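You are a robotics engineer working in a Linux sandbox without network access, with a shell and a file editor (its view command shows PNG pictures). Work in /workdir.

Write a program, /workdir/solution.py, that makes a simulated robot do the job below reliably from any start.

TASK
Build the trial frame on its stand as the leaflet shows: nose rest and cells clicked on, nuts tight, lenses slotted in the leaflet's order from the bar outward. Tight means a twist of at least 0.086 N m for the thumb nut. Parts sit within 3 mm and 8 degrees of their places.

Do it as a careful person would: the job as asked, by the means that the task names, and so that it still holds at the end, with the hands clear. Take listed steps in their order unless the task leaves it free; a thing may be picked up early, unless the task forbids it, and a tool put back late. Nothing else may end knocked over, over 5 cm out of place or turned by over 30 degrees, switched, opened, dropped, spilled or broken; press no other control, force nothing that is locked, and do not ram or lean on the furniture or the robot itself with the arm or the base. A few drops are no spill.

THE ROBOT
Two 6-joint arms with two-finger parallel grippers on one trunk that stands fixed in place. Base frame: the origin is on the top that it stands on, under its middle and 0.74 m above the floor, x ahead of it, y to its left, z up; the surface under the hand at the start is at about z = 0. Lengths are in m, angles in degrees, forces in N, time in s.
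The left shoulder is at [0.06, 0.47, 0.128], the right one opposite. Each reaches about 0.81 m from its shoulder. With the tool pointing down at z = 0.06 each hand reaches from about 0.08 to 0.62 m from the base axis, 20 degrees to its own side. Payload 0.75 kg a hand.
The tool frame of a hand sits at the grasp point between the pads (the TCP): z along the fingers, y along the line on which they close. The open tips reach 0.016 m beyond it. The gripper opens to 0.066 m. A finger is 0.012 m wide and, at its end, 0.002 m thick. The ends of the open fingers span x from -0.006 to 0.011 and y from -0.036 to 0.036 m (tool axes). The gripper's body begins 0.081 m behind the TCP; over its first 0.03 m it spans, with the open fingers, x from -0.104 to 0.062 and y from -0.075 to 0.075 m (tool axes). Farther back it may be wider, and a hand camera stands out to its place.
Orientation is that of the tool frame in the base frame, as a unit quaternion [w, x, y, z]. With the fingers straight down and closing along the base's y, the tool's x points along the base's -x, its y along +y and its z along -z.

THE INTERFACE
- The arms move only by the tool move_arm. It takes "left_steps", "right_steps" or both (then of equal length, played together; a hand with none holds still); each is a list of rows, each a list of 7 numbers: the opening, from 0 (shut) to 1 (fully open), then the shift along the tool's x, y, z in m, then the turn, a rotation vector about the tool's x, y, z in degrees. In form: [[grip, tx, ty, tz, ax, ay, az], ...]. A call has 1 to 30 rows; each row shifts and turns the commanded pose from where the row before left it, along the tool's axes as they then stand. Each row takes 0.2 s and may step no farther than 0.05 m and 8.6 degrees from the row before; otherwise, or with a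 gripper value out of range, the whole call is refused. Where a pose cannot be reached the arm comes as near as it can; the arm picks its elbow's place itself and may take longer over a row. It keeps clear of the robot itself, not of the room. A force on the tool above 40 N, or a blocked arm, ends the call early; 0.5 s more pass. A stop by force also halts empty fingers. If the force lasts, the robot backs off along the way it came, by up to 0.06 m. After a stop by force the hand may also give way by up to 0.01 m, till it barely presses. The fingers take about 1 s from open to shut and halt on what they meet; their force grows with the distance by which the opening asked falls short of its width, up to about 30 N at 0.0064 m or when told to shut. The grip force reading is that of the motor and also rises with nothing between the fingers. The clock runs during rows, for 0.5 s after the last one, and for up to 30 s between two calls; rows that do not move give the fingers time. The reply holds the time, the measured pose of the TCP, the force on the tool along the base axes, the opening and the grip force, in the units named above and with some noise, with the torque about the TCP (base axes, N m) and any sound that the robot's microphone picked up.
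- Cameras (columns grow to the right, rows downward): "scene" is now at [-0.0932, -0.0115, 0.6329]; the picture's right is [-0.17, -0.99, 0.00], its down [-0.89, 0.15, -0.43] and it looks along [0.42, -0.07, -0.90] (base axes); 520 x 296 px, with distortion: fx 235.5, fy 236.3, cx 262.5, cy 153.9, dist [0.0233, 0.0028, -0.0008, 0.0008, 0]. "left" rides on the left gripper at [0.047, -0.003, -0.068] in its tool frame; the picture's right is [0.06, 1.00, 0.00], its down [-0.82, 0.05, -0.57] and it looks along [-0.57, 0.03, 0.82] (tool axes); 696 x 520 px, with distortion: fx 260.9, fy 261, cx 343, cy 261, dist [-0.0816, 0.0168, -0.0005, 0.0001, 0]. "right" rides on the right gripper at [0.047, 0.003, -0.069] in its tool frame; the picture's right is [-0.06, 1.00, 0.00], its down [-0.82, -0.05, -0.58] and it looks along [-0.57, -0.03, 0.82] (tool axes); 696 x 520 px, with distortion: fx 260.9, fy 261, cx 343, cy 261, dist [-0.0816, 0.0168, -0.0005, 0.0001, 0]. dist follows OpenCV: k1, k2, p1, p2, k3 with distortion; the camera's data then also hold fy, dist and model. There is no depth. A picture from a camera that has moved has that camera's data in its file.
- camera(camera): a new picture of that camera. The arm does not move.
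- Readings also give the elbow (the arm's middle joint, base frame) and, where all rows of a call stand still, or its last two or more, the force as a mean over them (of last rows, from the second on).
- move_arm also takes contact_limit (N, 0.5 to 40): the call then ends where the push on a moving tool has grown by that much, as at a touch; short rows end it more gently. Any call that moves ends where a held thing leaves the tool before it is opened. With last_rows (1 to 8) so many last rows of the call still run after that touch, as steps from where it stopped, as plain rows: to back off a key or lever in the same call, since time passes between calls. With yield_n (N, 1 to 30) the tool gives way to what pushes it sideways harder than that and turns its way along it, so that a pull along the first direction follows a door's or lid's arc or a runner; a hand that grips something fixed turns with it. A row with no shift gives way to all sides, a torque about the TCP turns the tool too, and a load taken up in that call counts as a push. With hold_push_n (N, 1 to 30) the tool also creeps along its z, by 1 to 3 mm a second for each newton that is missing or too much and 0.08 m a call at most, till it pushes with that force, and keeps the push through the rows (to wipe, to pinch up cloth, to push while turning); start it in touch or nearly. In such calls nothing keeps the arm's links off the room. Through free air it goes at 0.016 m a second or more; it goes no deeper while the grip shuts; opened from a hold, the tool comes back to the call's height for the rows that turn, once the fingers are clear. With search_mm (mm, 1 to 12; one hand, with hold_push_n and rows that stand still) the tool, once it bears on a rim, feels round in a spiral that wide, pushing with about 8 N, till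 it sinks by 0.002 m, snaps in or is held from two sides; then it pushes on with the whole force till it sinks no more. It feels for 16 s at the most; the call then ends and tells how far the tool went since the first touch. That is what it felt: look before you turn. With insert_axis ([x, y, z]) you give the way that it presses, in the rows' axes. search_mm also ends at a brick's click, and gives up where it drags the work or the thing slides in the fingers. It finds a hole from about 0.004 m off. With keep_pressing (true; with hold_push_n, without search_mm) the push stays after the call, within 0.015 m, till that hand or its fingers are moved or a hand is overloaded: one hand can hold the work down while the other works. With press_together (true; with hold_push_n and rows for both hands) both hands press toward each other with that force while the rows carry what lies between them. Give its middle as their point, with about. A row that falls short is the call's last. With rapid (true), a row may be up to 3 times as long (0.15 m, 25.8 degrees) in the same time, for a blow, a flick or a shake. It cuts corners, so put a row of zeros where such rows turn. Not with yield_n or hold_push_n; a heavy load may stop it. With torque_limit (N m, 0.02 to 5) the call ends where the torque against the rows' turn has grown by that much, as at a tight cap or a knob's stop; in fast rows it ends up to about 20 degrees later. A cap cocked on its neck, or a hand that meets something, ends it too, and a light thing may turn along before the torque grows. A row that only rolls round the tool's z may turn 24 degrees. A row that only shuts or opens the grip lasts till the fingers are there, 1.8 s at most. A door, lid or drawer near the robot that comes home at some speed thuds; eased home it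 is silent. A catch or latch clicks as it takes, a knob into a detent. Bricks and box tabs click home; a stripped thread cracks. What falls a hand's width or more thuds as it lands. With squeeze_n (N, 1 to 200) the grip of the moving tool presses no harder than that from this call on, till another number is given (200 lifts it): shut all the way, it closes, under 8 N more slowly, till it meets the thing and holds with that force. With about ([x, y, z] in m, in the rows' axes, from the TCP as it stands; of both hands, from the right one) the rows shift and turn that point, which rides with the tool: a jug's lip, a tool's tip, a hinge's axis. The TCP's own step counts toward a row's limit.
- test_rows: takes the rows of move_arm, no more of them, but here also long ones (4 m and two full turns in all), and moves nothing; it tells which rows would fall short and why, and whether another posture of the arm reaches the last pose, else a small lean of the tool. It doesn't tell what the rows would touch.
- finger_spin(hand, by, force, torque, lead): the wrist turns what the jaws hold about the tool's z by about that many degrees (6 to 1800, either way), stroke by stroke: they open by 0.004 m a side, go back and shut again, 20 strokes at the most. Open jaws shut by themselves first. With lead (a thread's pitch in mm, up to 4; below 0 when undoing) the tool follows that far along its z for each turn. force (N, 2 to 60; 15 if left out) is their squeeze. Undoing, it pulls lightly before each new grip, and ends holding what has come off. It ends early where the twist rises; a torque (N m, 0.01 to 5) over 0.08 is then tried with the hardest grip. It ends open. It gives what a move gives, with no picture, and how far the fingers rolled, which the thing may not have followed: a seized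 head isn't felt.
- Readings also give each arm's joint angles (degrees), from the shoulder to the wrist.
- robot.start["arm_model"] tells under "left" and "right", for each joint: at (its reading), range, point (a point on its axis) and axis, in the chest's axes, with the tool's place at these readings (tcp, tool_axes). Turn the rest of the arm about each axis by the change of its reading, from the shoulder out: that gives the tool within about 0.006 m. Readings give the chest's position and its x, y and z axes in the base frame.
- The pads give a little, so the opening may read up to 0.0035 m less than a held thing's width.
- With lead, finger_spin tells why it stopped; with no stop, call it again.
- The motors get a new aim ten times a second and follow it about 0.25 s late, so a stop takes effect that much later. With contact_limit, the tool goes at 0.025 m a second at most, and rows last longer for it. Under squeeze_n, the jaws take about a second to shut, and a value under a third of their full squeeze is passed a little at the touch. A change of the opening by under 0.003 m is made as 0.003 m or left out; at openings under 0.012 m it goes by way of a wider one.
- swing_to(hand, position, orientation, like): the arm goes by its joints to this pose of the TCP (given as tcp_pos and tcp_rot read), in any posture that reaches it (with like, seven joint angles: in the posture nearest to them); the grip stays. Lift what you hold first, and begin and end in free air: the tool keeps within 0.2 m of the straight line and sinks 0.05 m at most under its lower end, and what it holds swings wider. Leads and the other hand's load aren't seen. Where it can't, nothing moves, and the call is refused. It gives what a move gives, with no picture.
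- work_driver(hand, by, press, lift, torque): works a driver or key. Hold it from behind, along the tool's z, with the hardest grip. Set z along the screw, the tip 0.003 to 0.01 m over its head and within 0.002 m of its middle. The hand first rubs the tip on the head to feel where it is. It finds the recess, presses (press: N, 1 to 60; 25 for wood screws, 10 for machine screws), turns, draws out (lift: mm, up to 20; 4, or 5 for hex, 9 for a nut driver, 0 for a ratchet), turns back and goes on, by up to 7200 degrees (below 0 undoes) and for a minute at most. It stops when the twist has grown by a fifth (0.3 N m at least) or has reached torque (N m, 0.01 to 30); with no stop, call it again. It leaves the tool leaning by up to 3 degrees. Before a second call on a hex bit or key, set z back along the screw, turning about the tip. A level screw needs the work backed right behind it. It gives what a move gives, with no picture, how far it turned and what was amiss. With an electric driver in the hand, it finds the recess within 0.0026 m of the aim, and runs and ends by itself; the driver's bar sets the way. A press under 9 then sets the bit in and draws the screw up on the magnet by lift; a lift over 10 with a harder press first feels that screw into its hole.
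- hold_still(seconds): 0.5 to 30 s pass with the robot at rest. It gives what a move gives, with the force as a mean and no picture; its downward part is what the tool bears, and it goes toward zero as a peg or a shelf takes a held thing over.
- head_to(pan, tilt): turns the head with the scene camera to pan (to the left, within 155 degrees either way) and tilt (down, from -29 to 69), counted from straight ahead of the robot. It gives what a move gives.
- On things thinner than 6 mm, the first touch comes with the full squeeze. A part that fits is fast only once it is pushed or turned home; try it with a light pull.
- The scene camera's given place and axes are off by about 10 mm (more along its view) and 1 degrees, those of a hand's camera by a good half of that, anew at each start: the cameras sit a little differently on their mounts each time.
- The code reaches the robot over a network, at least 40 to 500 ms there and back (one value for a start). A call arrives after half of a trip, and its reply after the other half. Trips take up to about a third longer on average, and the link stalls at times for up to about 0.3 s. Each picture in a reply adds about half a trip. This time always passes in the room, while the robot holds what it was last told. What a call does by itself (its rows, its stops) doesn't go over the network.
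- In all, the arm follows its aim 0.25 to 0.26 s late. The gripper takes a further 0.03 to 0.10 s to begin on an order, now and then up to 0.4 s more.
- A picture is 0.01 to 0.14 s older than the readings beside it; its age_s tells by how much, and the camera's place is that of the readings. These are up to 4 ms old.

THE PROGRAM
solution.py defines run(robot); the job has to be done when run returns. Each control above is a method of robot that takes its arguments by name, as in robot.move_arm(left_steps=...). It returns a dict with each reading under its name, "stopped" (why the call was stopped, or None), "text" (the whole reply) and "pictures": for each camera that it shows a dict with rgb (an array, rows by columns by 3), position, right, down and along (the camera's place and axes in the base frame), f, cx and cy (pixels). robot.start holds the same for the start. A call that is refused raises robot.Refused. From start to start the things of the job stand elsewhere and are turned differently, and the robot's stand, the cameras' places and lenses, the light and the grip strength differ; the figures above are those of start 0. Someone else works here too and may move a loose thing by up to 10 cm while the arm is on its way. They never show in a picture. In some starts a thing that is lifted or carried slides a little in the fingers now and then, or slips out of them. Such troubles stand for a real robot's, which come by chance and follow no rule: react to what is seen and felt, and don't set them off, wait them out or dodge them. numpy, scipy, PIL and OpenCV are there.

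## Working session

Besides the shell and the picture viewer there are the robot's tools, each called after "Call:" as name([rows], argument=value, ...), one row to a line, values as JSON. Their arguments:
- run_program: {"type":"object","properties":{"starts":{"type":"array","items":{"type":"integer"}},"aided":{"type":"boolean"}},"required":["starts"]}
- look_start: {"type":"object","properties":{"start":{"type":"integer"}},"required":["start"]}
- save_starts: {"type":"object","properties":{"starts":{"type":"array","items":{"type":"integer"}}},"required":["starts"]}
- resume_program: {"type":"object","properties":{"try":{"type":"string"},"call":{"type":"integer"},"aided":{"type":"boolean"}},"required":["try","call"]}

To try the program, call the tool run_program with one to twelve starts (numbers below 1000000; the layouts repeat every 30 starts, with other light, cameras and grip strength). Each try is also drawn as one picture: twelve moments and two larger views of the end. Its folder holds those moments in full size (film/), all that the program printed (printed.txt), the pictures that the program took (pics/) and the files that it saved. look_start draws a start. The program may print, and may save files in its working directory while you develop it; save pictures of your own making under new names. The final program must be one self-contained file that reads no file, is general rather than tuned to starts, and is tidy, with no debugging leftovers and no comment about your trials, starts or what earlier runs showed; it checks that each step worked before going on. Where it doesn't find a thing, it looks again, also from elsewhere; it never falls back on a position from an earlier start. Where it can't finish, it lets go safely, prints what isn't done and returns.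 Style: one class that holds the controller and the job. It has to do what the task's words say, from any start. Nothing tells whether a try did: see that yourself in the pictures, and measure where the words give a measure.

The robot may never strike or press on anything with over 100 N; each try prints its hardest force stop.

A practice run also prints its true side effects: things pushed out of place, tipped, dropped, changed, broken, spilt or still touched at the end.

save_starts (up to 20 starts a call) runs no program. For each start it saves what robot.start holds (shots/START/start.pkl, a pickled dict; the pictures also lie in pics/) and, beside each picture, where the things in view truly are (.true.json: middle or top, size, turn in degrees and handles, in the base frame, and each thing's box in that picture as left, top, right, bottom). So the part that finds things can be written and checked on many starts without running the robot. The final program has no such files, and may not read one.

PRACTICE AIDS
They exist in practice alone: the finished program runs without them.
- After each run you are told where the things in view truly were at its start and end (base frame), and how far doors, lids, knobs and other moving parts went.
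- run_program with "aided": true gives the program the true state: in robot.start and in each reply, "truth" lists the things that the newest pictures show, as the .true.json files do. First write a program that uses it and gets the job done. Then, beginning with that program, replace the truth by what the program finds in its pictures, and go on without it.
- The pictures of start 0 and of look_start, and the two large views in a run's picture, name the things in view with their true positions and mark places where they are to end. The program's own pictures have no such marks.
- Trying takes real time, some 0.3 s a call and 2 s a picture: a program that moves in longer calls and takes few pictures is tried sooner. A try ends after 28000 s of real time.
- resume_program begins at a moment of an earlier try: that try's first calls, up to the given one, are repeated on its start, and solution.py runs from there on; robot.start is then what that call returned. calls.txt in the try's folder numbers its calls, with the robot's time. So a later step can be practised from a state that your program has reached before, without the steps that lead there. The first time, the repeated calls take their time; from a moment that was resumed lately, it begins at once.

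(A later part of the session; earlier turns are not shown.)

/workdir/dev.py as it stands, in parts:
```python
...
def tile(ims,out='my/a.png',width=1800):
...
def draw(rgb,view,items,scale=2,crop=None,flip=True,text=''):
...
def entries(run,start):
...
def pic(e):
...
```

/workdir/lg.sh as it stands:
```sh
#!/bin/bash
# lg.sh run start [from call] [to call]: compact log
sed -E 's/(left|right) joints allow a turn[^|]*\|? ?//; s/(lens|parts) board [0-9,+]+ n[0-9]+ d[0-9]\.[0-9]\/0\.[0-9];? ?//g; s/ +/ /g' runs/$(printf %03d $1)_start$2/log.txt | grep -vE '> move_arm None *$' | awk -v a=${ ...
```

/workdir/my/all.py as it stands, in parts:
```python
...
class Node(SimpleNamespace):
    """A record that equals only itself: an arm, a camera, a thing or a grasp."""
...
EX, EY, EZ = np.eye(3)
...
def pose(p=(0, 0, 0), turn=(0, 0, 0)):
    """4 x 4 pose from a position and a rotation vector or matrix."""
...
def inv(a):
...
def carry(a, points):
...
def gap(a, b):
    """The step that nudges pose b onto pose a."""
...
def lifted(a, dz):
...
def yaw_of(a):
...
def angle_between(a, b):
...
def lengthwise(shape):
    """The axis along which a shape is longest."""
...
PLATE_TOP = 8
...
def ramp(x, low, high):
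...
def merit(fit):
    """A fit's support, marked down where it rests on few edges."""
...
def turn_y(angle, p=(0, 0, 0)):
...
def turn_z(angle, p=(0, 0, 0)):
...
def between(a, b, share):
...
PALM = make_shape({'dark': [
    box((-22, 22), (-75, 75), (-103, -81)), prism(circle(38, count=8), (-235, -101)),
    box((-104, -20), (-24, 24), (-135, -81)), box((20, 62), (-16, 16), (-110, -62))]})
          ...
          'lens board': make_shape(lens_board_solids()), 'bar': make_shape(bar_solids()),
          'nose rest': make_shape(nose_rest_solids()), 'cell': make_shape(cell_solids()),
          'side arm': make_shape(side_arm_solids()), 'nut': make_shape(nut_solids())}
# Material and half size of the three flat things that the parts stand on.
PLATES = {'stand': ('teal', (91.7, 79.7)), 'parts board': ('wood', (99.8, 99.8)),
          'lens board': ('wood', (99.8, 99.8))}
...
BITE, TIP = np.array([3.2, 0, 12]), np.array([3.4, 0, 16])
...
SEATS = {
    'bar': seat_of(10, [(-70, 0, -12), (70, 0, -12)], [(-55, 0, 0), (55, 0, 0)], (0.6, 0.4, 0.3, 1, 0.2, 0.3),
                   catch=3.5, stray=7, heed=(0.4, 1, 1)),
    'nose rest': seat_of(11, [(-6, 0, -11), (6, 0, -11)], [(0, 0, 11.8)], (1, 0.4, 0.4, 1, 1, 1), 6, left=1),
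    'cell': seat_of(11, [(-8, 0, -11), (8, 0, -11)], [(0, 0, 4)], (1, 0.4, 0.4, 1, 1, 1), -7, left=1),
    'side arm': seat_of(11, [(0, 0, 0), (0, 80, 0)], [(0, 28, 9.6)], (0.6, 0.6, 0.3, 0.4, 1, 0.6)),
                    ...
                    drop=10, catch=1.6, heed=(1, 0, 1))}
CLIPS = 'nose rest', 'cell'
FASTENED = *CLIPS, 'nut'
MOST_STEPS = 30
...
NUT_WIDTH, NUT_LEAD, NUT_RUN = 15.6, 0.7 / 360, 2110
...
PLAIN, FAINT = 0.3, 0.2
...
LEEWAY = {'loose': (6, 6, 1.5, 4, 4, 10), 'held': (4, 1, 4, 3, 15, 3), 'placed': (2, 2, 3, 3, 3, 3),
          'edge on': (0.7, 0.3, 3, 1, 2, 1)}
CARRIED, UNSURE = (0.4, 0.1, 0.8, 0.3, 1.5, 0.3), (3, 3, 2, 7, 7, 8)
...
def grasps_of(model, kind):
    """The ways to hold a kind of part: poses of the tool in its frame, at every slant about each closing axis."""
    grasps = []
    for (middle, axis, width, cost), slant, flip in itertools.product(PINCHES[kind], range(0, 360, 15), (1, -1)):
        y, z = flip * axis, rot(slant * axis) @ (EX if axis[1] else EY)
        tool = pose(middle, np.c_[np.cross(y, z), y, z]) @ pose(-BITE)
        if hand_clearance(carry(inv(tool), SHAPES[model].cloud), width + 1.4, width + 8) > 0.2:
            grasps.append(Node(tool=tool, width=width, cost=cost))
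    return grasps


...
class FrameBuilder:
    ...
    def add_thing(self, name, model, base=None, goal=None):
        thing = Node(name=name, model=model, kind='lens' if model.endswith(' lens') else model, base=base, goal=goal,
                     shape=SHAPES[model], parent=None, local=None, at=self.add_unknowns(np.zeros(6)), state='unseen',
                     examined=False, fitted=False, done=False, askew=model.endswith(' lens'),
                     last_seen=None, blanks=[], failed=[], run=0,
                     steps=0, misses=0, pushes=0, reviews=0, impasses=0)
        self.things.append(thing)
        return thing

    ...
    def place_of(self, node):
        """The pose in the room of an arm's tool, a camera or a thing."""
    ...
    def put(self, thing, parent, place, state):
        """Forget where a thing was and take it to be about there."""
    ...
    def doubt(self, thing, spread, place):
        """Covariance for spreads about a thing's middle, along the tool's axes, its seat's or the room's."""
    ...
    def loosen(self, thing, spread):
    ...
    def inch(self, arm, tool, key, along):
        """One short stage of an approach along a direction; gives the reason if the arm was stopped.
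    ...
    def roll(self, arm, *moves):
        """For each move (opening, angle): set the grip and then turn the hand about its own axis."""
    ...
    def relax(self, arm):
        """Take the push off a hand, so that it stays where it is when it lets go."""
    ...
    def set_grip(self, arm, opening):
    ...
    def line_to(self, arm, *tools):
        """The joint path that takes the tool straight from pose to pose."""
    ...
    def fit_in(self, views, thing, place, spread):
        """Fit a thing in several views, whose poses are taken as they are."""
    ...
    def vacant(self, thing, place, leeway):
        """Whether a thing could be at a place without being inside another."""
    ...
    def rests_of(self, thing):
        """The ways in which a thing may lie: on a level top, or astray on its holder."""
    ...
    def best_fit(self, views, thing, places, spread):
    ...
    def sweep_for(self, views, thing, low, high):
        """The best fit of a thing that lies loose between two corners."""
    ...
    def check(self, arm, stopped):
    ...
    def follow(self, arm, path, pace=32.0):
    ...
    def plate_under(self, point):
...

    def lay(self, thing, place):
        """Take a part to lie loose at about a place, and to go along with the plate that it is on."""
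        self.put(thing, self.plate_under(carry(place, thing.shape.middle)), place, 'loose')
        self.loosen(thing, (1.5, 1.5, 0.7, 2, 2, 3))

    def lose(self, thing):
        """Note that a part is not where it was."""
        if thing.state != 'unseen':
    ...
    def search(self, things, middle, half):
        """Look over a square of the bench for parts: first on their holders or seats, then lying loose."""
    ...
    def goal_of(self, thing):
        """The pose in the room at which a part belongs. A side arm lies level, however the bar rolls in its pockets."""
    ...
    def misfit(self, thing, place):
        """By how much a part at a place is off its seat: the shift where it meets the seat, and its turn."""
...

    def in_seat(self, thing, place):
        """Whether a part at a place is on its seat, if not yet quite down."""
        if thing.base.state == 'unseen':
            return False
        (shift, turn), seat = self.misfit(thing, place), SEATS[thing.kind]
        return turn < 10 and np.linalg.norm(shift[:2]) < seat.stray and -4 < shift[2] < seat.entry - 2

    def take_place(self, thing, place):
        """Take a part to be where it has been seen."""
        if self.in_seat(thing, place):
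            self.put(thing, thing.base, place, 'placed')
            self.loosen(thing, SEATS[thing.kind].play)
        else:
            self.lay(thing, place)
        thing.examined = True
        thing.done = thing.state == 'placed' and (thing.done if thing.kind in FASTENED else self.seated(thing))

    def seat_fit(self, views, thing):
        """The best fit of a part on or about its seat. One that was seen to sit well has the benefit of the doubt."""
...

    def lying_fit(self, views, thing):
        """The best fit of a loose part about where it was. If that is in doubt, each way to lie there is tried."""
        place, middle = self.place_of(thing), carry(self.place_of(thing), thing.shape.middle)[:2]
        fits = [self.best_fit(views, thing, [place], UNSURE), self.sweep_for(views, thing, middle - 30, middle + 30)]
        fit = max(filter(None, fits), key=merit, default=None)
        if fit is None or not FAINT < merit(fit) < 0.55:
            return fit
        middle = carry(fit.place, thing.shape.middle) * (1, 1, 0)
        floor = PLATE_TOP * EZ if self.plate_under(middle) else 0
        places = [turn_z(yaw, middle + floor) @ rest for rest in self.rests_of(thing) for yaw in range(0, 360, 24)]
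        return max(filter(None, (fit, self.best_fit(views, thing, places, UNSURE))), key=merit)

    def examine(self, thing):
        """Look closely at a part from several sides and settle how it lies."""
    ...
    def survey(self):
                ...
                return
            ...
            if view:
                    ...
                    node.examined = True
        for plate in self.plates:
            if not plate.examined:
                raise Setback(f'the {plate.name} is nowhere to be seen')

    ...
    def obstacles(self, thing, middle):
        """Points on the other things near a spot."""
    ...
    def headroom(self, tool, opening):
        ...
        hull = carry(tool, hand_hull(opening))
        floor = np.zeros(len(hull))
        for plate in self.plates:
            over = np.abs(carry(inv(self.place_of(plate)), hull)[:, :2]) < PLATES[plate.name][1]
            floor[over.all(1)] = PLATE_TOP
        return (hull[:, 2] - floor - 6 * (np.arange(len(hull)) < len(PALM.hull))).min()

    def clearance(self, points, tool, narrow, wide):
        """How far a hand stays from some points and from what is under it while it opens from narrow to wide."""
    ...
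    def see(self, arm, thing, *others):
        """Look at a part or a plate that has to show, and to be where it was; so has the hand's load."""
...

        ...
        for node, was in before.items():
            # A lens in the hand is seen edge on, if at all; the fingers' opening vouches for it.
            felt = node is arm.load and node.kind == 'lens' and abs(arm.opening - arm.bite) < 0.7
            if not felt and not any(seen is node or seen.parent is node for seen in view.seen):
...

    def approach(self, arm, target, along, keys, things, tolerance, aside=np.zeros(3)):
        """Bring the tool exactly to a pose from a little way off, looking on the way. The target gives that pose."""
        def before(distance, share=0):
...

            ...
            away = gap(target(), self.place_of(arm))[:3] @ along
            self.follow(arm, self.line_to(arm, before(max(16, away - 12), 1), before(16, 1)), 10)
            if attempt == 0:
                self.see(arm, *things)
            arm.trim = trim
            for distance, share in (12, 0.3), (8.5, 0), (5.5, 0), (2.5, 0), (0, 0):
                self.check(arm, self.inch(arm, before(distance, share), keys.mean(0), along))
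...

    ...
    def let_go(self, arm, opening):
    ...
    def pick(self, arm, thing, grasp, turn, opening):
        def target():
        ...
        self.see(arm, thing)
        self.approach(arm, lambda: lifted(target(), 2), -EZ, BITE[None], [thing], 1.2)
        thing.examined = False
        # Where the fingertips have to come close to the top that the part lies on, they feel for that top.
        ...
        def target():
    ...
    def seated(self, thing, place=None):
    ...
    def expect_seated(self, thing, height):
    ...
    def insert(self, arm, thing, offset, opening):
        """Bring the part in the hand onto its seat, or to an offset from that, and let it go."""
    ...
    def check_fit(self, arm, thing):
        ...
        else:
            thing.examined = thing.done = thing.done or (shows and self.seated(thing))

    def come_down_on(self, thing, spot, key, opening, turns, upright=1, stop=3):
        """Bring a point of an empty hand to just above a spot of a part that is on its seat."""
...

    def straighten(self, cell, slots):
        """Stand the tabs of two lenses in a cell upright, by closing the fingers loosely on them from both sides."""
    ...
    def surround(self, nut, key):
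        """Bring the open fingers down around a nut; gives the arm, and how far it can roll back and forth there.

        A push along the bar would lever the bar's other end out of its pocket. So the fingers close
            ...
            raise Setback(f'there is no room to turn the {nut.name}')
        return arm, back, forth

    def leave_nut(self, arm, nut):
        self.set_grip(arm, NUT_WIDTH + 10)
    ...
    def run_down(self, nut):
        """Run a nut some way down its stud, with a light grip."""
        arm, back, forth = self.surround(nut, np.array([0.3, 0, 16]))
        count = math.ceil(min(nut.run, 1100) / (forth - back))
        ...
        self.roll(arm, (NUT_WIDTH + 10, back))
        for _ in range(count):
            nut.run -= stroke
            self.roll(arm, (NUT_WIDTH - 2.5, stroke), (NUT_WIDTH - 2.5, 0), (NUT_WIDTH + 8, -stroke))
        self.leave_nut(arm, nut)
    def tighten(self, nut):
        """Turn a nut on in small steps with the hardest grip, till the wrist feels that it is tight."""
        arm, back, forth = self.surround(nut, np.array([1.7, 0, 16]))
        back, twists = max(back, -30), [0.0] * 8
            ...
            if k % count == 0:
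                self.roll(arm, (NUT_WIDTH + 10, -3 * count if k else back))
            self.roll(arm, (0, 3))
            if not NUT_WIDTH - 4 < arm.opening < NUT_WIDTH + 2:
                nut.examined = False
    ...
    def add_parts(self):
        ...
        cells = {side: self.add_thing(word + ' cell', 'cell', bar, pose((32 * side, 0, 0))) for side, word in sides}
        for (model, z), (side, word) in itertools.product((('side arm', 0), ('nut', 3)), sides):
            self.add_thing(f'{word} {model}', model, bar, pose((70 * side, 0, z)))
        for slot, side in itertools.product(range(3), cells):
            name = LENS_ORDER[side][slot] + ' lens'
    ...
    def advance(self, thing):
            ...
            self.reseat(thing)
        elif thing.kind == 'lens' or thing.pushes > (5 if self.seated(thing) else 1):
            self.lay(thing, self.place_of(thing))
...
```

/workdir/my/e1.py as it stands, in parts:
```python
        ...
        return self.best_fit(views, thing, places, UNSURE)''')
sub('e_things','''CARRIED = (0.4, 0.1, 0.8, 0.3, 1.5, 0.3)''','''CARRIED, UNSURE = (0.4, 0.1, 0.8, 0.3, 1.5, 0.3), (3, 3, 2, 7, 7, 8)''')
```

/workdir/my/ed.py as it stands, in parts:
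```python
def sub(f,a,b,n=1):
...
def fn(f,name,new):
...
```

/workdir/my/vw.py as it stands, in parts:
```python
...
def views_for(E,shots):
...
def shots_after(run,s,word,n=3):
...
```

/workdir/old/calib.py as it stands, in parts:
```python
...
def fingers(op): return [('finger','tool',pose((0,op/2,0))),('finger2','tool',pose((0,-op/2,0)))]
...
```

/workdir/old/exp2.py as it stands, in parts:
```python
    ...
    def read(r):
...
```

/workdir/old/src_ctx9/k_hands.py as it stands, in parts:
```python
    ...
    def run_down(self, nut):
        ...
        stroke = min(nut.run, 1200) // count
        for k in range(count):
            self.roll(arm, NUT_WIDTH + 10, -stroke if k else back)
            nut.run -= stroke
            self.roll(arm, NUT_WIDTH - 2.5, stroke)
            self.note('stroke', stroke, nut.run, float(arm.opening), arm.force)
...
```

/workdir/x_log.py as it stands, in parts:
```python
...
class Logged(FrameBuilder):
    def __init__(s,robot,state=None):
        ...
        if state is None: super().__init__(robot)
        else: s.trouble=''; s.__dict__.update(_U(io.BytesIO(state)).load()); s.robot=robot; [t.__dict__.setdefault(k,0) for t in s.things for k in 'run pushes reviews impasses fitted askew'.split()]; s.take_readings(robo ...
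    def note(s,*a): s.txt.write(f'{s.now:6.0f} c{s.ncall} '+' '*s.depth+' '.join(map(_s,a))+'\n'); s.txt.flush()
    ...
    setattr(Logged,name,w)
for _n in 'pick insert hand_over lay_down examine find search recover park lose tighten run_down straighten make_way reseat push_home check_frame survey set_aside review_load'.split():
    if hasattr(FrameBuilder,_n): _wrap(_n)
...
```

```bash
cd /workdir/my && cat > q42.py <<'E'
from vw import *
import os
res=[]
for d in sorted(glob.glob('/workdir/runs/0[23]*_start*'))[int(sys.argv[1])::2]:
    run,s=map(int,re.search(r'(\d+)_start(\d+)',d).groups())
    if run not in (22,25,30) or not os.path.exists(d+'/log.txt'): continue
    ev=shots_after(run,s,'EXAMINE (left|right) nut')
    if not ev: continue
    E={e['shot']:e for e in entries(run,s)}; n=0; last=None
    for l,shots in ev:
        try: B,V=views_for(E,shots)
        except Exception as e: continue
        t=B.parts[6+('right' in l)]
        if t.state!='loose' or len(V)<3: continue
        m=carry(B.place_of(t),t.shape.middle)
        tr=[x for k in shots for x in E[k]['truth'] if 'nut' in x['name'] and np.linalg.norm(np.array(x['centre'][:2])*1000-m[:2])<22]
        if not tr or (last is not None and np.linalg.norm(m-last)<5): continue
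        last=m
        for t_ in B.things: t_.__dict__.setdefault('blanks',[])
        t.blanks=[]
        f=B.best_fit(V,t,[B.place_of(t)],UNSURE)
        if not f: continue
        middle=carry(f.place,t.shape.middle)*(1,1,0); floor=PLATE_TOP*EZ if B.plate_under(middle) else 0
        out=[]
        for rest in B.rests_of(t)[:3]:
            g=B.best_fit(V,t,[turn_z(y,middle+floor)@rest for y in range(0,360,24 if abs(rest[2,2])<0.5 else 120)],UNSURE)
            out.append('%.2f n%d z%.1f'%(g.support,g.count,(carry(g.place,t.shape.middle)-floor)[2]) if g else '-')
        print(run,s,shots[0],'tilt',tr[-1]['tilt'],'z',tr[-1]['centre'][2],' | '.join(out),flush=True)
E
(python q42.py 0 > o0.txt 2>&1 &  python q42.py 1 > o1.txt 2>&1; wait); cat o0.txt o1.txt | sort -k5,5n | cut -c1-120
```

```text
22 31 80 tilt 0 z 0.014 0.78 n125 z6.3 | 0.55 n194 z9.5 | 0.41 n121 z8.2
22 32 117 tilt 0 z 0.014 0.76 n161 z6.1 | 0.50 n258 z9.2 | 0.36 n165 z7.8
22 32 87 tilt 0 z 0.014 0.80 n160 z6.3 | 0.53 n260 z9.2 | 0.43 n167 z9.0
22 32 98 tilt 0 z 0.006 0.77 n151 z6.2 | 0.50 n240 z9.2 | 0.39 n175 z8.9
22 33 113 tilt 0 z 0.014 0.82 n164 z6.1 | 0.53 n256 z9.0 | 0.38 n165 z9.0
22 33 129 tilt 0 z 0.014 0.63 n97 z6.6 | 0.40 n150 z9.9 | 0.45 n83 z8.2
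22 33 132 tilt 0 z 0.014 0.58 n89 z6.7 | 0.40 n136 z10.2 | 0.49 n69 z8.0
22 34 100 tilt 0 z 0.014 0.82 n151 z6.3 | 0.53 n251 z9.3 | 0.42 n156 z8.5
22 34 119 tilt 0 z 0.014 0.78 n153 z6.4 | 0.51 n252 z9.3 | 0.39 n164 z8.4
22 39 106 tilt 0 z 0.014 0.85 n165 z6.2 | 0.56 n259 z9.2 | 0.40 n170 z9.1
22 39 136 tilt 0 z 0.014 0.84 n157 z6.2 | 0.54 n257 z9.3 | 0.41 n168 z8.5
22 39 188 tilt 0 z 0.006 0.81 n151 z6.0 | 0.53 n242 z8.8 | 0.40 n160 z8.9
22 47 97 tilt 0 z 0.014 0.82 n148 z6.1 | 0.57 n238 z8.8 | 0.43 n155 z8.9
22 50 85 tilt 0 z 0.014 0.84 n145 z6.4 | 0.55 n234 z9.4 | 0.43 n152 z8.6
22 51 91 tilt 0 z 0.014 0.84 n150 z6.3 | 0.56 n238 z9.3 | 0.37 n159 z8.9
22 52 99 tilt 0 z 0.014 0.75 n118 z6.3 | 0.50 n200 z9.4 | 0.39 n125 z9.3
22 54 81 tilt 0 z 0.014 0.87 n142 z6.6 | 0.54 n231 z9.9 | 0.40 n138 z8.9
25 60 75 tilt 0 z 0.014 0.72 n163 z6.5 | 0.49 n262 z9.6 | 0.34 n175 z10.2
25 60 94 tilt 0 z 0.014 0.78 n167 z6.1 | 0.51 n270 z9.0 | 0.35 n178 z8.3
25 65 68 tilt 0 z 0.014 0.84 n139 z6.4 | 0.57 n214 z9.3 | 0.43 n149 z8.1
25 67 103 tilt 0 z 0.006 0.76 n151 z6.0 | 0.53 n243 z9.2 | 0.40 n175 z8.2
25 67 89 tilt 0 z 0.006 0.80 n149 z6.2 | 0.53 n246 z9.1 | 0.39 n169 z8.5
25 68 110 tilt 0 z 0.014 0.83 n152 z6.2 | 0.53 n253 z9.1 | 0.38 n162 z9.3
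25 68 69 tilt 0 z 0.014 0.83 n152 z6.1 | 0.53 n248 z8.9 | 0.42 n168 z8.3
25 68 80 tilt 0 z 0.014 0.81 n146 z6.3 | 0.53 n245 z9.3 | 0.43 n143 z9.2
25 68 91 tilt 0 z 0.006 0.77 n144 z6.1 | 0.52 n221 z9.2 | 0.39 n147 z8.5
25 70 65 tilt 0 z 0.014 0.81 n155 z6.2 | 0.54 n250 z9.2 | 0.41 n152 z8.7
25 70 96 tilt 0 z 0.014 0.69 n163 z6.2 | 0.47 n252 z9.3 | 0.36 n173 z9.1
25 71 108 tilt 0 z 0.006 0.84 n142 z7.0 | 0.58 n221 z10.1 | 0.44 n159 z8.9
25 71 77 tilt 0 z 0.014 0.82 n149 z6.2 | 0.54 n239 z9.2 | 0.42 n154 z9.3
25 71 97 tilt 0 z 0.006 0.79 n141 z6.1 | 0.54 n227 z9.1 | 0.41 n153 z8.2
25 72 84 tilt 0 z 0.014 0.81 n165 z6.1 | 0.52 n270 z8.8 | 0.37 n178 z8.7
25 73 73 tilt 0 z 0.014 0.87 n163 z6.3 | 0.56 n267 z9.3 | 0.43 n177 z9.0
25 74 86 tilt 0 z 0.014 0.82 n166 z6.2 | 0.55 n264 z9.3 | 0.41 n170 z8.7
25 75 97 tilt 0 z 0.014 0.87 n149 z6.2 | 0.54 n242 z9.2 | 0.41 n159 z8.8
25 78 106 tilt 0 z 0.014 0.86 n144 z6.3 | 0.57 n228 z9.3 | 0.44 n153 z8.6
25 83 105 tilt 0 z 0.006 0.74 n140 z5.9 | 0.51 n217 z9.0 | 0.39 n154 z8.4
25 83 115 tilt 0 z 0.006 0.65 n141 z6.0 | 0.49 n220 z9.0 | 0.39 n144 z9.9
25 83 77 tilt 0 z 0.014 0.75 n146 z6.2 | 0.53 n239 z9.3 | 0.41 n154 z8.7
25 83 93 tilt 0 z 0.006 0.71 n142 z6.2 | 0.52 n219 z9.2 | 0.38 n159 z8.6
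30 61 133 tilt 0 z 0.006 0.80 n145 z6.8 | 0.57 n220 z9.8 | 0.44 n151 z8.8
30 61 71 tilt 0 z 0.014 0.83 n123 z6.2 | 0.56 n196 z9.4 | 0.47 n135 z8.4
30 62 64 tilt 0 z 0.014 0.83 n153 z6.2 | 0.55 n257 z8.8 | 0.39 n143 z8.8
30 62 87 tilt 0 z 0.014 0.80 n162 z6.0 | 0.55 n254 z8.9 | 0.35 n181 z8.3
30 63 121 tilt 0 z 0.014 0.84 n146 z6.2 | 0.58 n225 z9.0 | 0.41 n152 z8.9
30 63 132 tilt 0 z 0.014 0.84 n132 z6.4 | 0.53 n218 z9.3 | 0.43 n138 z8.5
30 64 101 tilt 0 z 0.014 0.74 n166 z6.5 | 0.52 n259 z9.6 | 0.38 n170 z9.2
30 64 81 tilt 0 z 0.014 0.78 n161 z5.9 | 0.53 n256 z9.0 | 0.37 n167 z9.2
30 66 107 tilt 0 z 0.014 0.80 n129 z6.2 | 0.50 n209 z9.3 | 0.41 n139 z8.1
30 69 121 tilt 0 z 0.014 0.88 n147 z6.1 | 0.57 n236 z9.1 | 0.44 n153 z8.7
30 69 148 tilt 0 z 0.014 0.82 n146 z6.4 | 0.55 n237 z9.3 | 0.40 n150 z8.2
30 79 74 tilt 0 z 0.006 0.72 n134 z6.0 | 0.51 n208 z9.2 | 0.41 n151 z8.2
30 85 70 tilt 0 z 0.014 0.81 n166 z6.2 | 0.53 n267 z9.4 | 0.36 n185 z8.7
30 85 89 tilt 0 z 0.014 0.79 n173 z6.7 | 0.51 n270 z9.9 | 0.36 n177 z9.4
30 86 103 tilt 0 z 0.014 0.83 n145 z6.3 | 0.55 n222 z9.3 | 0.41 n153 z8.6
30 86 84 tilt 0 z 0.014 0.81 n145 z6.1 | 0.54 n222 z8.9 | 0.41 n160 z9.3
30 87 103 tilt 0 z 0.006 0.78 n163 z6.3 | 0.52 n255 z9.1 | 0.34 n160 z10.0
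30 87 84 tilt 0 z 0.014 0.86 n161 z6.5 | 0.55 n265 z9.4 | 0.39 n169 z10.1
30 88 67 tilt 0 z 0.006 0.61 n147 z5.8 | 0.45 n236 z8.9 | 0.40 n159 z9.7
30 89 67 tilt 0 z 0.014 0.76 n164 z5.7 | 0.51 n268 z9.0 | 0.38 n175 z8.4
30 89 86 tilt 0 z 0.006 0.71 n161 z6.2 | 0.50 n255 z9.3 | 0.37 n165 z9.3
22 31 99 tilt 90 z 0.007 0.32 n133 z7.7 | 0.33 n211 z5.4 | 0.49 n136 z7.7
22 50 104 tilt 90 z 0.007 0.36 n141 z6.3 | 0.38 n220 z8.4 | 0.62 n154 z7.6
22 52 115 tilt 90 z 0.015 0.32 n154 z5.7 | 0.32 n245 z9.0 | 0.43 n160 z7.8
25 65 87 tilt 90 z 0.007 0.40 n134 z4.4 | 0.41 n209 z7.9 | 0.57 n132 z8.0
25 74 105 tilt 90 z 0.007 0.31 n159 z7.5 | 0.35 n248 z9.0 | 0.60 n130 z7.5
25 83 187 tilt 90 z 0.007 0.32 n145 z7.3 | 0.33 n216 z8.4 | 0.44 n147 z7.8
30 61 116 tilt 90 z 0.007 0.37 n144 z8.3 | 0.36 n218 z9.4 | 0.62 n121 z8.1
30 79 105 tilt 90 z 0.008 0.38 n129 z6.2 | 0.40 n205 z8.8 | 0.48 n139 z8.2
30 79 125 tilt 90 z 0.007 0.36 n138 z4.2 | 0.40 n208 z8.9 | 0.53 n133 z7.3
30 79 94 tilt 90 z 0.007 0.45 n133 z4.5 | 0.41 n203 z8.5 | 0.61 n123 z7.5
30 88 147 tilt 90 z 0.008 0.11 n146 z5.8 | 0.09 n235 z6.4 | 0.59 n162 z8.2
30 88 168 tilt 90 z 0.008 0.35 n131 z5.2 | 0.40 n204 z8.3 | 0.58 n120 z8.0
30 88 183 tilt 90 z 0.008 0.10 n151 z7.9 | 0.09 n224 z6.8 | 0.57 n159 z8.3
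30 88 201 tilt 90 z 0.007 0.40 n150 z5.1 | 0.42 n238 z8.9 | 0.57 n161 z7.9
30 88 298 tilt 90 z 0.008 0.43 n141 z5.1 | 0.39 n217 z9.4 | 0.58 n131 z8.3
30 88 84 tilt 90 z 0.008 0.34 n134 z6.2 | 0.37 n209 z9.7 | 0.55 n134 z9.5
22 31 126 tilt 180 z 0.006 0.68 n142 z3.5 | 0.71 n217 z6.6 | 0.44 n147 z5.5
25 73 92 tilt 180 z 0.006 0.74 n151 z3.6 | 0.74 n254 z6.5 | 0.45 n141 z4.3
30 61 87 tilt 180 z 0.006 0.79 n147 z3.7 | 0.72 n239 z6.6 | 0.46 n152 z6.0
30 66 79 tilt 180 z 0.014 0.05 n156 z4.3 | 0.11 n247 z8.9 | 0.26 n175 z9.0
```

```bash
cd /workdir && cat > my/e3.py <<'E'
import sys; sys.path.insert(0,'/workdir/my')
from ed import *
fn('i_find','plate_under','')
fn('i_find','lay','''
    def lay(self, thing, place):
        """Take a part to lie loose at about a place, and to go along with the plate that it is on."""
        middle = carry(place, thing.shape.middle)
        self.put(thing, next((plate for plate in self.plates if self.over(plate, middle)), None), place, 'loose')
        self.loosen(thing, (1.5, 1.5, 0.7, 2, 2, 3))
''')
fn('i_find','lying_fit','''
    def lying_fit(self, views, thing):
        """The best fit of a loose part about where it was. If that is in doubt, each way to lie there is tried."""
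        place, middle = self.place_of(thing), carry(self.place_of(thing), thing.shape.middle)[:2]
        fits = [self.best_fit(views, thing, [place], UNSURE), self.sweep_for(views, thing, middle - 30, middle + 30)]
        fit = self.likeliest(thing, fits)
        if fit and (thing.kind == 'nut' or FAINT < merit(fit) < 0.46):
            middle = carry(fit.place, thing.shape.middle)
            foot = *middle[:2], self.floor_under(middle)
            places = [turn_z(yaw, foot) @ rest for rest in self.rests_of(thing) for yaw in range(0, 360, 24)]
            fit = self.likeliest(thing, [fit, self.best_fit(views, thing, places, UNSURE)])
        return fit
''')
fn('g_look','best_fit','''
    def over(self, plate, points):
        return np.all(np.abs(carry(inv(self.place_of(plate)), points)[..., :2]) < PLATES[plate.name][1], -1)

    def floor_under(self, points):
        """The height of the bench or the plate under each of some points."""
        return PLATE_TOP * np.any([self.over(plate, points) for plate in self.plates], 0)

    def likeliest(self, thing, fits):
        """The best of some fits, or None. One that sinks into what it lies on is marked down."""
        def worth(fit):
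            hull = carry(fit.place, thing.shape.hull)
            return merit(fit) - 0.16 * ramp((self.floor_under(hull) - hull[:, 2]).max(), 0.8, 2.8)

        return max(filter(None, fits), key=worth, default=None)

    def best_fit(self, views, thing, places, spread):
        fits = [self.fit_in(views, thing, place, spread) for place in places if self.vacant(thing, place, 4.5)]
        return self.likeliest(thing, [fit for fit in fits if fit.count > 30 and self.vacant(thing, fit.place, 3)])
''')
sub('j_plan','''        floor = np.zeros(len(hull))
        for plate in self.plates:
            over = np.abs(carry(inv(self.place_of(plate)), hull)[:, :2]) < PLATES[plate.name][1]
            floor[over.all(1)] = PLATE_TOP
        return (hull[:, 2] - floor - 6 * (np.arange(len(hull)) < len(PALM.hull))).min()''','''        return (hull[:, 2] - self.floor_under(hull) - 6 * (np.arange(len(hull)) < len(PALM.hull))).min()''')
sub('j_plan','''        for plate in self.plates:
            room[np.all(np.abs(carry(inv(self.place_of(plate)), spots)[:, :2]) < PLATES[plate.name][1], 1)] = 0
        room[np.hypot(spots[:, 0] - 230, spots[:, 1]) > 200] = 0''','''        room[(self.floor_under(spots) > 0) | (np.hypot(spots[:, 0] - 230, spots[:, 1]) > 200)] = 0''')
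E
python my/e3.py; cd my; cat > q42.py <<'E'
from vw import *
import os
for d in sorted(glob.glob('/workdir/runs/0[23]*_start*'))[int(sys.argv[1])::2]:
    run,s=map(int,re.search(r'(\d+)_start(\d+)',d).groups())
    if run not in (25,30) or not os.path.exists(d+'/log.txt'): continue
    ev=shots_after(run,s,'EXAMINE ')
    E={e['shot']:e for e in entries(run,s)}; last=None
    for l,shots in ev:
        name=l.split('EXAMINE ')[1].strip()
        if 'lens' in name: continue
        try: B,V=views_for(E,shots)
        except Exception as e: continue
        t=next(p for p in B.parts if p.name==name)
        if t.state!='loose' or len(V)<3: continue
        m=carry(B.place_of(t),t.shape.middle)
        key={'nut':'nut','cell':'cell','side arm':'side arm','nose rest':'nose','bar':'bar'}[t.kind]
        tr=[x for k in shots for x in E[k]['truth'] if key in x['name'] and np.linalg.norm(np.array(x['centre'][:2])*1000-m[:2])<25]
        if not tr or (last is not None and np.linalg.norm(m-last)<5): continue
        last=m; t.blanks=[]; t0=time.process_time()
        f=B.lying_fit(V,t)
        if not f: print(run,s,shots[0],name,'NONE'); continue
        tilt=angle_between(f.place[:3,2],EZ); h=carry(f.place,t.shape.hull)
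        print(run,s,shots[0],t.kind.replace(' ','_'),'BAD' if abs(tilt-tr[-1].get('tilt',0))>12 else 'ok','tilt',tr[-1].get('tilt'),'%.0f merit %.2f sunk %.1f t %.1f'%(tilt,merit(f),(B.floor_under(h)-h[:,2]).max(),time.process_time()-t0),flush=True)
E
(timeout 560 python q42.py 0 > o0.txt 2>&1 &  timeout 560 python q42.py 1 > o1.txt 2>&1; wait); cat o0.txt o1.txt | awk '{n[$4" "$5]++} END{for(k in n)print k,n[k]}'; cat o0.txt o1.txt | awk '$5!="ok" || $10<0.46 || $12>1.2 || $14>8' | cut -c1-120
```

```text
nose_rest ok 25
bar ok 1
side_arm ok 4
cell BAD 1
cell ok 29
nut ok 60
25 83 187 nut ok tilt 90 90 merit 0.39 sunk 0.1 t 2.0
25 60 113 bar ok tilt 8 9 merit 0.41 sunk -18.9 t 9.6
30 79 105 nut ok tilt 90 90 merit 0.43 sunk -0.4 t 3.2
30 86 49 cell BAD tilt 96 116 merit 0.29 sunk -1.6 t 10.7
```

```bash
cd /workdir && cat > my/e4.py <<'E'
import sys; sys.path.insert(0,'/workdir/my')
from ed import *
# nut strokes keep their station
sub('k_hands','''        """Bring the open fingers down around a nut; gives the arm, and how far it can roll back and forth there.
''','''        """Bring the open fingers down around a nut; gives the arm, its pose and how far it can roll back and forth.
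''')
sub('k_hands','''        return arm, back, forth

''','''        return arm, tool, back, forth

    def keep_station(self, arm, tool):
        """Bring open fingers that have crept away from around a nut back to their pose, whatever their roll."""
        key, tool = 16 * EZ, tool @ turn_z(yaw_of(inv(tool) @ self.place_of(arm)))
        arm.wanted, arm.trim, stages = arm.q, np.zeros(6), 0
        while stages < 4 and np.linalg.norm((carry(tool, key) - carry(self.place_of(arm), key)) / (1, 1, 1.8)) > 1:
            self.note('station', carry(self.place_of(arm), key) - carry(tool, key))
            self.check(arm, self.inch(arm, tool, key, np.zeros(3)))
            stages += 1
        if stages:
            self.relax(arm)
            self.note('stationed', carry(self.place_of(arm), key) - carry(tool, key))

''')
sub('k_hands','''        arm, back, forth = self.surround(nut, np.array([0.3, 0, 16]))''','''        arm, tool, back, forth = self.surround(nut, np.array([0.3, 0, 16]))''')
sub('k_hands','''        for _ in range(count):
            nut.run -= stroke
''','''        for k in range(count):
            self.keep_station(arm, lifted(tool, -k * stroke * NUT_LEAD))
            nut.run -= stroke
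''')
sub('k_hands','''        arm, back, forth = self.surround(nut, np.array([1.7, 0, 16]))''','''        arm, tool, back, forth = self.surround(nut, np.array([1.7, 0, 16]))''')
sub('k_hands','''                self.roll(arm, (NUT_WIDTH + 10, -3 * count if k else back))
''','''                self.roll(arm, (NUT_WIDTH + 10, -3 * count if k else back))
                self.keep_station(arm, tool)
''')
# side arms
sub('l_job','''        for (model, z), (side, word) in itertools.product((('side arm', 0), ('nut', 3)), sides):
            self.add_thing(f'{word} {model}', model, bar, pose((70 * side, 0, z)))
''','''        arms = {side: self.add_thing(word + ' side arm', 'side arm', bar, pose((70 * side, 0, 0))) for side, word in sides}
        for side, word in sides:
            arms[side].nut = self.add_thing(word + ' nut', 'nut', bar, pose((70 * side, 0, 3)))
''')
sub('f_control','''last_seen=None, blanks=[], failed=[], run=0,''','''last_seen=None, blanks=[], failed=[], nut=None, run=0,''')
sub('i_find','''    def in_seat(self, thing, place):
        """Whether a part at a place is on its seat, if not yet quite down."""
        if thing.base.state == 'unseen':
            return False
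''','''    def captive(self, thing, place):
        """Whether a part at a place is a side arm that a nut keeps on its stud."""
        return (thing.nut is not None and thing.nut.state == 'placed'
                and np.linalg.norm(gap(place, self.goal_of(thing))[:3]) < 4)

    def in_seat(self, thing, place):
        """Whether a part at a place is on its seat, if not yet quite down."""
        if thing.base.state == 'unseen':
            return False
''')
sub('i_find','''        if self.in_seat(thing, place):
            self.put''','''        if self.in_seat(thing, place) or self.captive(thing, place):
            self.put''')
fn('i_find','seat_fit','''
    def refit(self, views, thing):
        """Correct from some views where a part on its seat is, and before that what it sits on."""
        if thing.state == 'placed':
            self.refit(views, thing.base)
            fit = self.fit_in(views, thing, self.place_of(thing), SEATS[thing.kind].play)
            if merit(fit) > PLAIN:
                thing.local = inv(self.place_of(thing.parent)) @ fit.place

    def seat_fit(self, views, thing):
        """The best fit of a part on or about its seat. One that was seen to sit well has the benefit of the doubt."""
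        self.refit(views, thing.base)
        place, goal, middle = self.place_of(thing), self.goal_of(thing), pose(thing.shape.middle)
        starts = [place @ pose(shift) for shift in itertools.product((0,), (0, -7, 7), (0, 7))]
        starts += [place @ middle @ pose(turn=angle * lengthwise(thing.shape)) @ inv(middle) for angle in (-90, -45, 45, 90)]
        starts += [goal @ start for start in ASTRAY.get(thing.kind, ())]
        rolls, benefit = (range(-32, 33, 8), 0.2) if thing.kind == 'lens' else ((0,), 0.07)
        home = max((self.fit_in(views, thing, goal @ turn_y(roll), SEATS[thing.kind].play) for roll in rolls), key=merit)
        best = max((self.fit_in(views, thing, start, LEEWAY['placed']) for start in starts), key=merit)
        return home if merit(home) + benefit * (thing.done and self.seated(thing, home.place)) > merit(best) else best
''')
sub('e_things','''CLIPS = 'nose rest', 'cell'
''','''# How a side arm may miss its seat: with its eye on top of the stud, or swung out of its fork.
ASTRAY = {'side arm': [pose(11 * EZ, -8 * EX)] + [turn_z(angle) for angle in range(-40, 41, 10) if angle]}
CLIPS = 'nose rest', 'cell'
''')
sub('e_things','''            grasps.append(Node(tool=tool, width=width, cost=cost))''','''            # The eye of a side arm is better held toward the camera than behind the fingers.
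            blind = kind == 'side arm' and inv(tool)[0, 3] < -15
            grasps.append(Node(tool=tool, width=width, cost=cost + 40 * blind))''')
sub('k_hands','''            thing.examined = thing.done = thing.done or (shows and self.seated(thing))
''','''            thing.done = thing.done or (shows and self.seated(thing))
            thing.examined = thing.done and (thing.kind != 'side arm' or thing.pushes > 0)
''')
sub('k_hands','''    def straighten(self''','''    def swing_back(self, thing):
        """Lift a side arm that has swung round its stud back over the wall of its fork; its nut is then tried again."""
        swung = inv(self.goal_of(thing)) @ self.place_of(thing)
        turns = [(yaw_of(swung) + heading, 0, 0) for heading in (-90, 90)]
        arm, tool = self.come_down_on(thing, carry(turn_z(yaw_of(swung)), (0, 50, 5.5)), BITE, 26, turns, stop=0)
        home = self.goal_of(thing) @ turn_z(-yaw_of(swung)) @ inv(self.goal_of(thing)) @ tool
        self.set_grip(arm, 6)
        for share, lift in (0, 2.5), (0, 5), (0, 5.5), (0.3, 5.5), (0.6, 5.5), (0.9, 5.5), (1, 5.5), (1, 3), (1, 0):
            self.check(arm, self.inch(arm, lifted(between(tool, home, share), lift), BITE, np.zeros(3)))
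        self.expect_seated(thing, 0)
        self.let_go(arm, 22)
        thing.examined = thing.nut.done = False

    def straighten(self''')
sub('l_job','''        elif thing.kind == 'lens' or thing.pushes''','''        elif self.captive(thing, self.place_of(thing)):
            (self.swing_back if self.misfit(thing, self.place_of(thing))[1] > 5 else self.push_home)(thing)
        elif thing.kind == 'lens' or thing.pushes''')
# a part that was reviewed may be in shadow
sub('k_hands','''            # A lens in the hand is seen edge on, if at all; the fingers' opening vouches for it.
            felt = node is arm.load and node.kind == 'lens' and abs(arm.opening - arm.bite) < 0.7''','''            # The fingers' opening vouches for a lens, which is seen edge on, and for a part that shows poorly.
            felt = node is arm.load and (node.kind == 'lens' or node.reviews) and abs(arm.opening - arm.bite) < 0.7''')
# staged descent in tight spots
sub('k_hands','''tolerance, aside=np.zeros(3)):''','''tolerance, aside=np.zeros(3), start=16):''')
sub('k_hands','''            self.follow(arm, self.line_to(arm, before(max(16, away - 12), 1), before(16, 1)), 10)
            if attempt == 0:
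                self.see(arm, *things)
            arm.trim = trim
''','''            self.follow(arm, self.line_to(arm, before(max(start, away - 12), 1), before(start, 1)), 10)
            arm.trim = trim
            for distance in range(start - 6, 15, -6):
                self.check(arm, self.inch(arm, before(distance, 1), keys.mean(0), along))
            if attempt == 0:
                self.see(arm, *things)
''')
sub('k_hands','''        self.approach(arm, lambda: lifted(target(), 2), -EZ, BITE[None], [thing], 1.2)
''','''        points = self.obstacles(thing, target()[:3, 3])
        narrow = [z for z in range(16, 60, 6) if self.clearance(points, lifted(target(), z), opening, opening) < 4]
        self.approach(arm, lambda: lifted(target(), 2), -EZ, BITE[None], [thing], 1.2, start=max([4, *narrow]) + 12)
''')
sub('x_log','reseat push_home','reseat swing_back push_home')
sub('x_log',"""s.robot=robot; [t.__dict__""","""s.robot=robot; [t.__dict__.setdefault('nut',s.parts[k+2] if k in(4,5) else None) for k,t in enumerate(s.parts)]; [t.__dict__""")
E
python my/e4.py; grep -n "def restore" -A12 dev.py | cut -c1-220; M=900 ./ev.sh 30 88 200 420; cd my; python -c "
from vw import *
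for l,sh in shots_after(30,88,'EXAMINE (left|right) (nut|side)')[:5]+shots_after(30,89,'CHECK_FRAME|EXAMINE (left|right) side'): print(l,sh)"
```

```text
75:def restore(e):
76-    B=FrameBuilder.__new__(FrameBuilder); B.__dict__=_U(io.BytesIO(e['state'])).load(); B.cov=np.float64(B.cov); B.robot=None
77-    for a in B.arms: a.state='free'
78-    for t in B.things:
79-        t.__dict__.setdefault('fitted',t.state=='placed'); t.__dict__.setdefault('askew',t.kind=='lens')
80-    return B,B.arms[e['arm']=='right']
 pk l Larm;c235 ins l Larm; ex Rarm; pk l Rarm;c290 ins l Rarm; ex Lnut; pk l Lnut;c335 ins l Lnut;c391 > move_arm None heard: thud; ex Lnut; LOSE Lnut; FIND Lnut; ex Lnut;c413 MAKE_WAY Lnut; ex Lnut;c419 MAKE_WAY Lnut; ex Lnut;

365 c264 EXAMINE right side arm [57, 58, 59]
422 c309 EXAMINE left nut [67, 68, 69]
519 c393 EXAMINE left nut [78, 79, 80]
538 c406  EXAMINE left nut [84, 85, 86]
556 c413 EXAMINE left nut [87, 88, 89]
1648 c975 CHECK_FRAME [157, 158, 159]
1664 c982 EXAMINE left side arm [160, 161, 162]
1782 c1051 EXAMINE left side arm [175, 176, 177]
```

```bash
cd /workdir && python - <<'E'
s=open('dev.py').read()
s=s.replace("    return B,B.arms[e['arm']=='right']","    for k,t in enumerate(B.parts): t.__dict__.setdefault('nut',B.parts[k+2] if k in(4,5) else None)\n    return B,B.arms[e['arm']=='right']")
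open('dev.py','w').write(s)
E
cd my; cat > q43.py <<'E'
from vw import *
ims=[]
def go(run,s,shots,k):
    E={e['shot']:e for e in entries(run,s)}
    B,V=views_for(E,shots); t=B.parts[k]; t0=time.process_time()
    f=B.seat_fit(V,t)
    print(run,s,shots,t.name,t.state,t.done,'%.2f'%merit(f),B.misfit(t,f.place),'in',B.in_seat(t,f.place),'cap',B.captive(t,f.place),'seated',B.seated(t,f.place),'%.1fs'%(time.process_time()-t0),[(x['centre'],x.get('tilt'),x.get('turn')) for x in E[shots[-1]]['truth'] if 'side arm' in x['name']])
    for v,k in zip(V,shots): ims.append(draw(pic(E[k])['rgb'],v,[(t.shape,f.place)],1.6,crop=20))
go(30,88,[78,79,80],4); go(30,89,[157,158,159],4); go(30,89,[160,161,162],4)
tile(ims,'/workdir/my/a.png',1500)
E
python q43.py; python q23.py 30 85 64 63 2>&1 | cut -c1-300 | tail -8
```

```text
30 88 [78, 79, 80] left side arm placed True 0.43 (array([-1.05,  7.45,  0.41]), np.float64(5.014530214415699)) in False cap False seated False 1.3s [([0.265, -0.03, 0.067], 0, None), ([0.404, -0.009, 0.067], 0, None)]
30 89 [157, 158, 159] left side arm placed True 0.52 (array([ 8.57, -0.91, -2.03]), np.float64(13.345469699270986)) in False cap True seated False 0.9s [([0.303, -0.068, 0.067], 0, None), ([0.178, -0.06, 0.067], 0, None)]
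30 89 [160, 161, 162] left side arm placed True 0.61 (array([ 9.6 , -1.21,  0.87]), np.float64(14.03600610930281)) in False cap True seated False 1.0s [([0.303, -0.068, 0.067], 0, None), ([0.178, -0.06, 0.067], 0, None)]
85 18s bar 53/53; nose  56/57; Lcell 52/52; Rcell 52/53; Lside 63/66; Rside 66/67; Lnut 66/67; Rnut 69/70; red l 44/54; black 44/48; yello 47/49; blue  49/50; green 51/52; white 48/49
64 16s bar 48/50; nose  60/62; Lcell 43/44; Rcell 49/49; Lside 61/61; Rside 52/56; Lnut 62/62; Rnut 58/58; red l 46/56; black 38/43; yello 47/47; blue  39/50; green 47/47; white 53/53
64 17s bar 49/51; nose  60/61; Lcell 43/44; Rcell 49/49; Lside 57/62; Rside 51/54; Lnut 60/60; Rnut 63/63; red l 45/54; black 40/47; yello 44/47; blue  37/48; green 34/43; white 52/52
64 17s bar 48/50; nose  60/62; Lcell 44/44; Rcell 49/50; Lside 62/62; Rside 51/53; Lnut 56/59; Rnut 59/59; red l 44/54; black 39/46; yello 48/49; blue  48/49; green 37/45; white 54/55
63 15s bar 57/59; nose  64/64; Lcell 49/49; Rcell 50/50; Lside 69/69; Rside 62/62; Lnut 66/66; Rnut 64/64; red l 53/54; black 43/47; yello 51/52; blue  55/56; green 48/55; white 37/49
```

View /workdir/my/a.png

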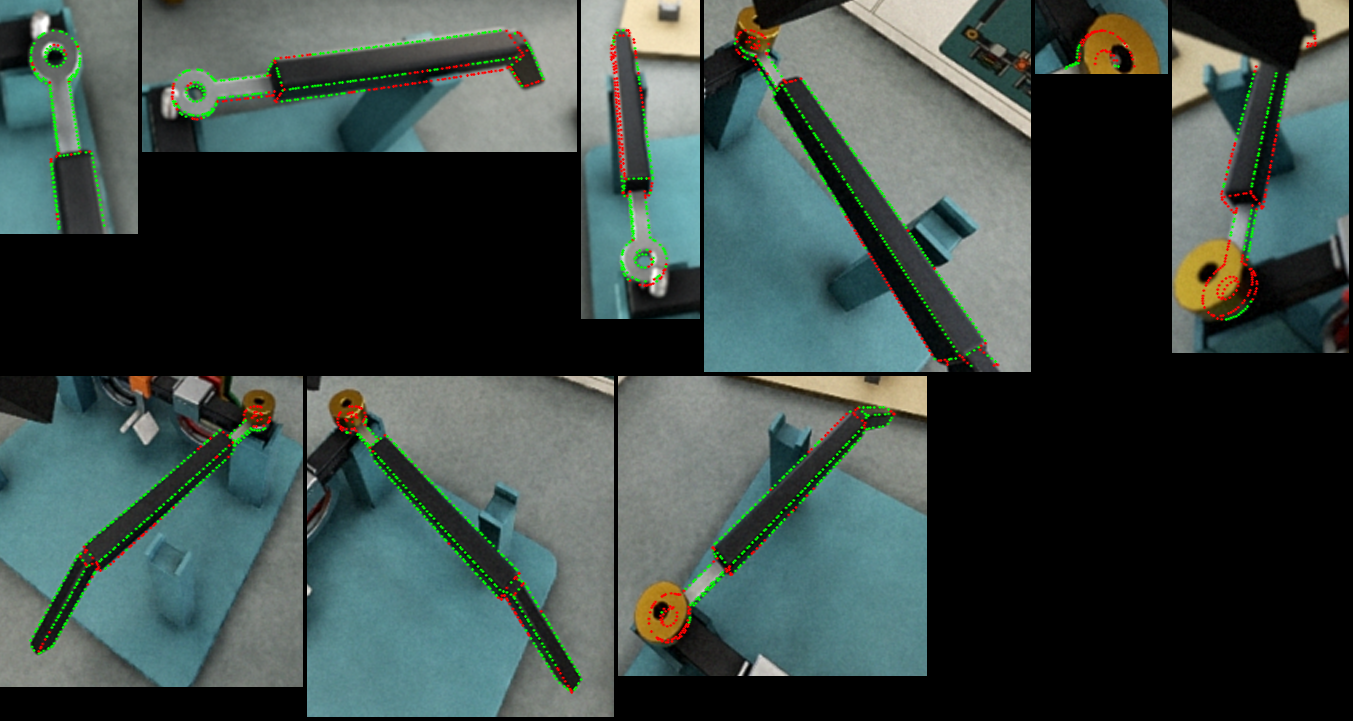

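```bash
cd /workdir
M=700 ./ev.sh 30 89 330 620; ls runs/030_start89/states | sort -n | tr '\n' ' '; timeout 500 python my/d4.py 3 2>&1 | tail -5; tail -3 my/log.txt | cut -c1-200; grep -c station my/log.txt
```

```text
c346 ins l Lnut; run Lnut; run Lnut;c431 > move_arm stopped in row 6 (Lhand): the held thing Lthe tool; the commanded pose is ;c431 !Larm was stopped: stopped in row 6 (Lhand): the held thing Lthe tool; the commanded ; tight Lnut; twists 69:10 12 10; ex Rnut; pk l Rnut;c540 ins l Rnut; run Rnut; run Rnut; tight Rnut;

21.pkl 36.pkl 55.pkl 62.pkl 77.pkl 104.pkl 123.pkl 137.pkl 157.pkl 171.pkl 187.pkl 216.pkl 234.pkl 249.pkl 284.pkl 300.pkl 320.pkl 326.pkl 346.pkl 372.pkl 403.pkl 432.pkl 520.pkl 526.pkl 540.pkl 559.pkl 590.pkl 620.pkl 669.pkl 683.pkl 709.pkl 725.pkl 745.pkl 760.pkl 786.pkl 802.pkl 821.pkl 835.pkl 852.pkl 867.pkl 982.pkl 989.pkl 992.pkl 1006.pkl 1023.pkl 1051.pkl 1058.pkl 1073.pkl 1076.pkl 1083.pkl     views = self.look_around(middle, 110 + 1.3 * thing.shape.radius, 3)
  File "/workdir/my/all.py", line 1665, in look_around
    anchors.append((plate, inv(self.place_of(plate)) @ view.pose))
                                                       ^^^^^^^^^
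AttributeError: 'types.SimpleNamespace' object has no attribute 'pose'
   204 c212  sits True [-0.  0.  0.] 0.00 [0.]
   204 c212 EXAMINE left side arm
   204 c212  PARK left
0
```

```bash
cd /workdir && cat my/d4.py | cut -c1-220
```

```text
# dry run of the handling code on the kinematic stand-in, with looks faked
exec(open('dev.py').read()); exec(open('x_log.py').read()); os.chdir('my')
s=int(sys.argv[1]); S=Sim(s); B=Logged(S,open(f'scene{s}.pkl','rb').read()); B.heard=''; B.touched=False
for t in B.things: t.done=False; t.steps=t.misses=0; t.examined=True
for a in B.arms: a.examined=True
def look(arm,*things): return SimpleNamespace(seen=B.things,arm=arm)
B.look=look; th0=B.take_hold
def take_hold(arm,thing,grasp):
    S.op[arm.name]=grasp.width; sg=B.set_grip; B.set_grip=lambda *a:None; arm.grip=grasp.width/66; arm.opening=grasp.width; th0(arm,thing,grasp); B.set_grip=sg
B.take_hold=take_hold
ph=B.push_home
def push_home(t):
    try: ph(t)
    except Setback: pass
    t.done=t.examined=True; B.expect_seated(t,0)
B.push_home=push_home
tg=B.tighten
def tighten(t):
    try: tg(t)
    except Setback as e: B.note(e)
    t.done=t.examined=True
B.tighten=tighten
SKIP=8; B.get_bearings=B.check_frame=lambda:0; B.build()
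```

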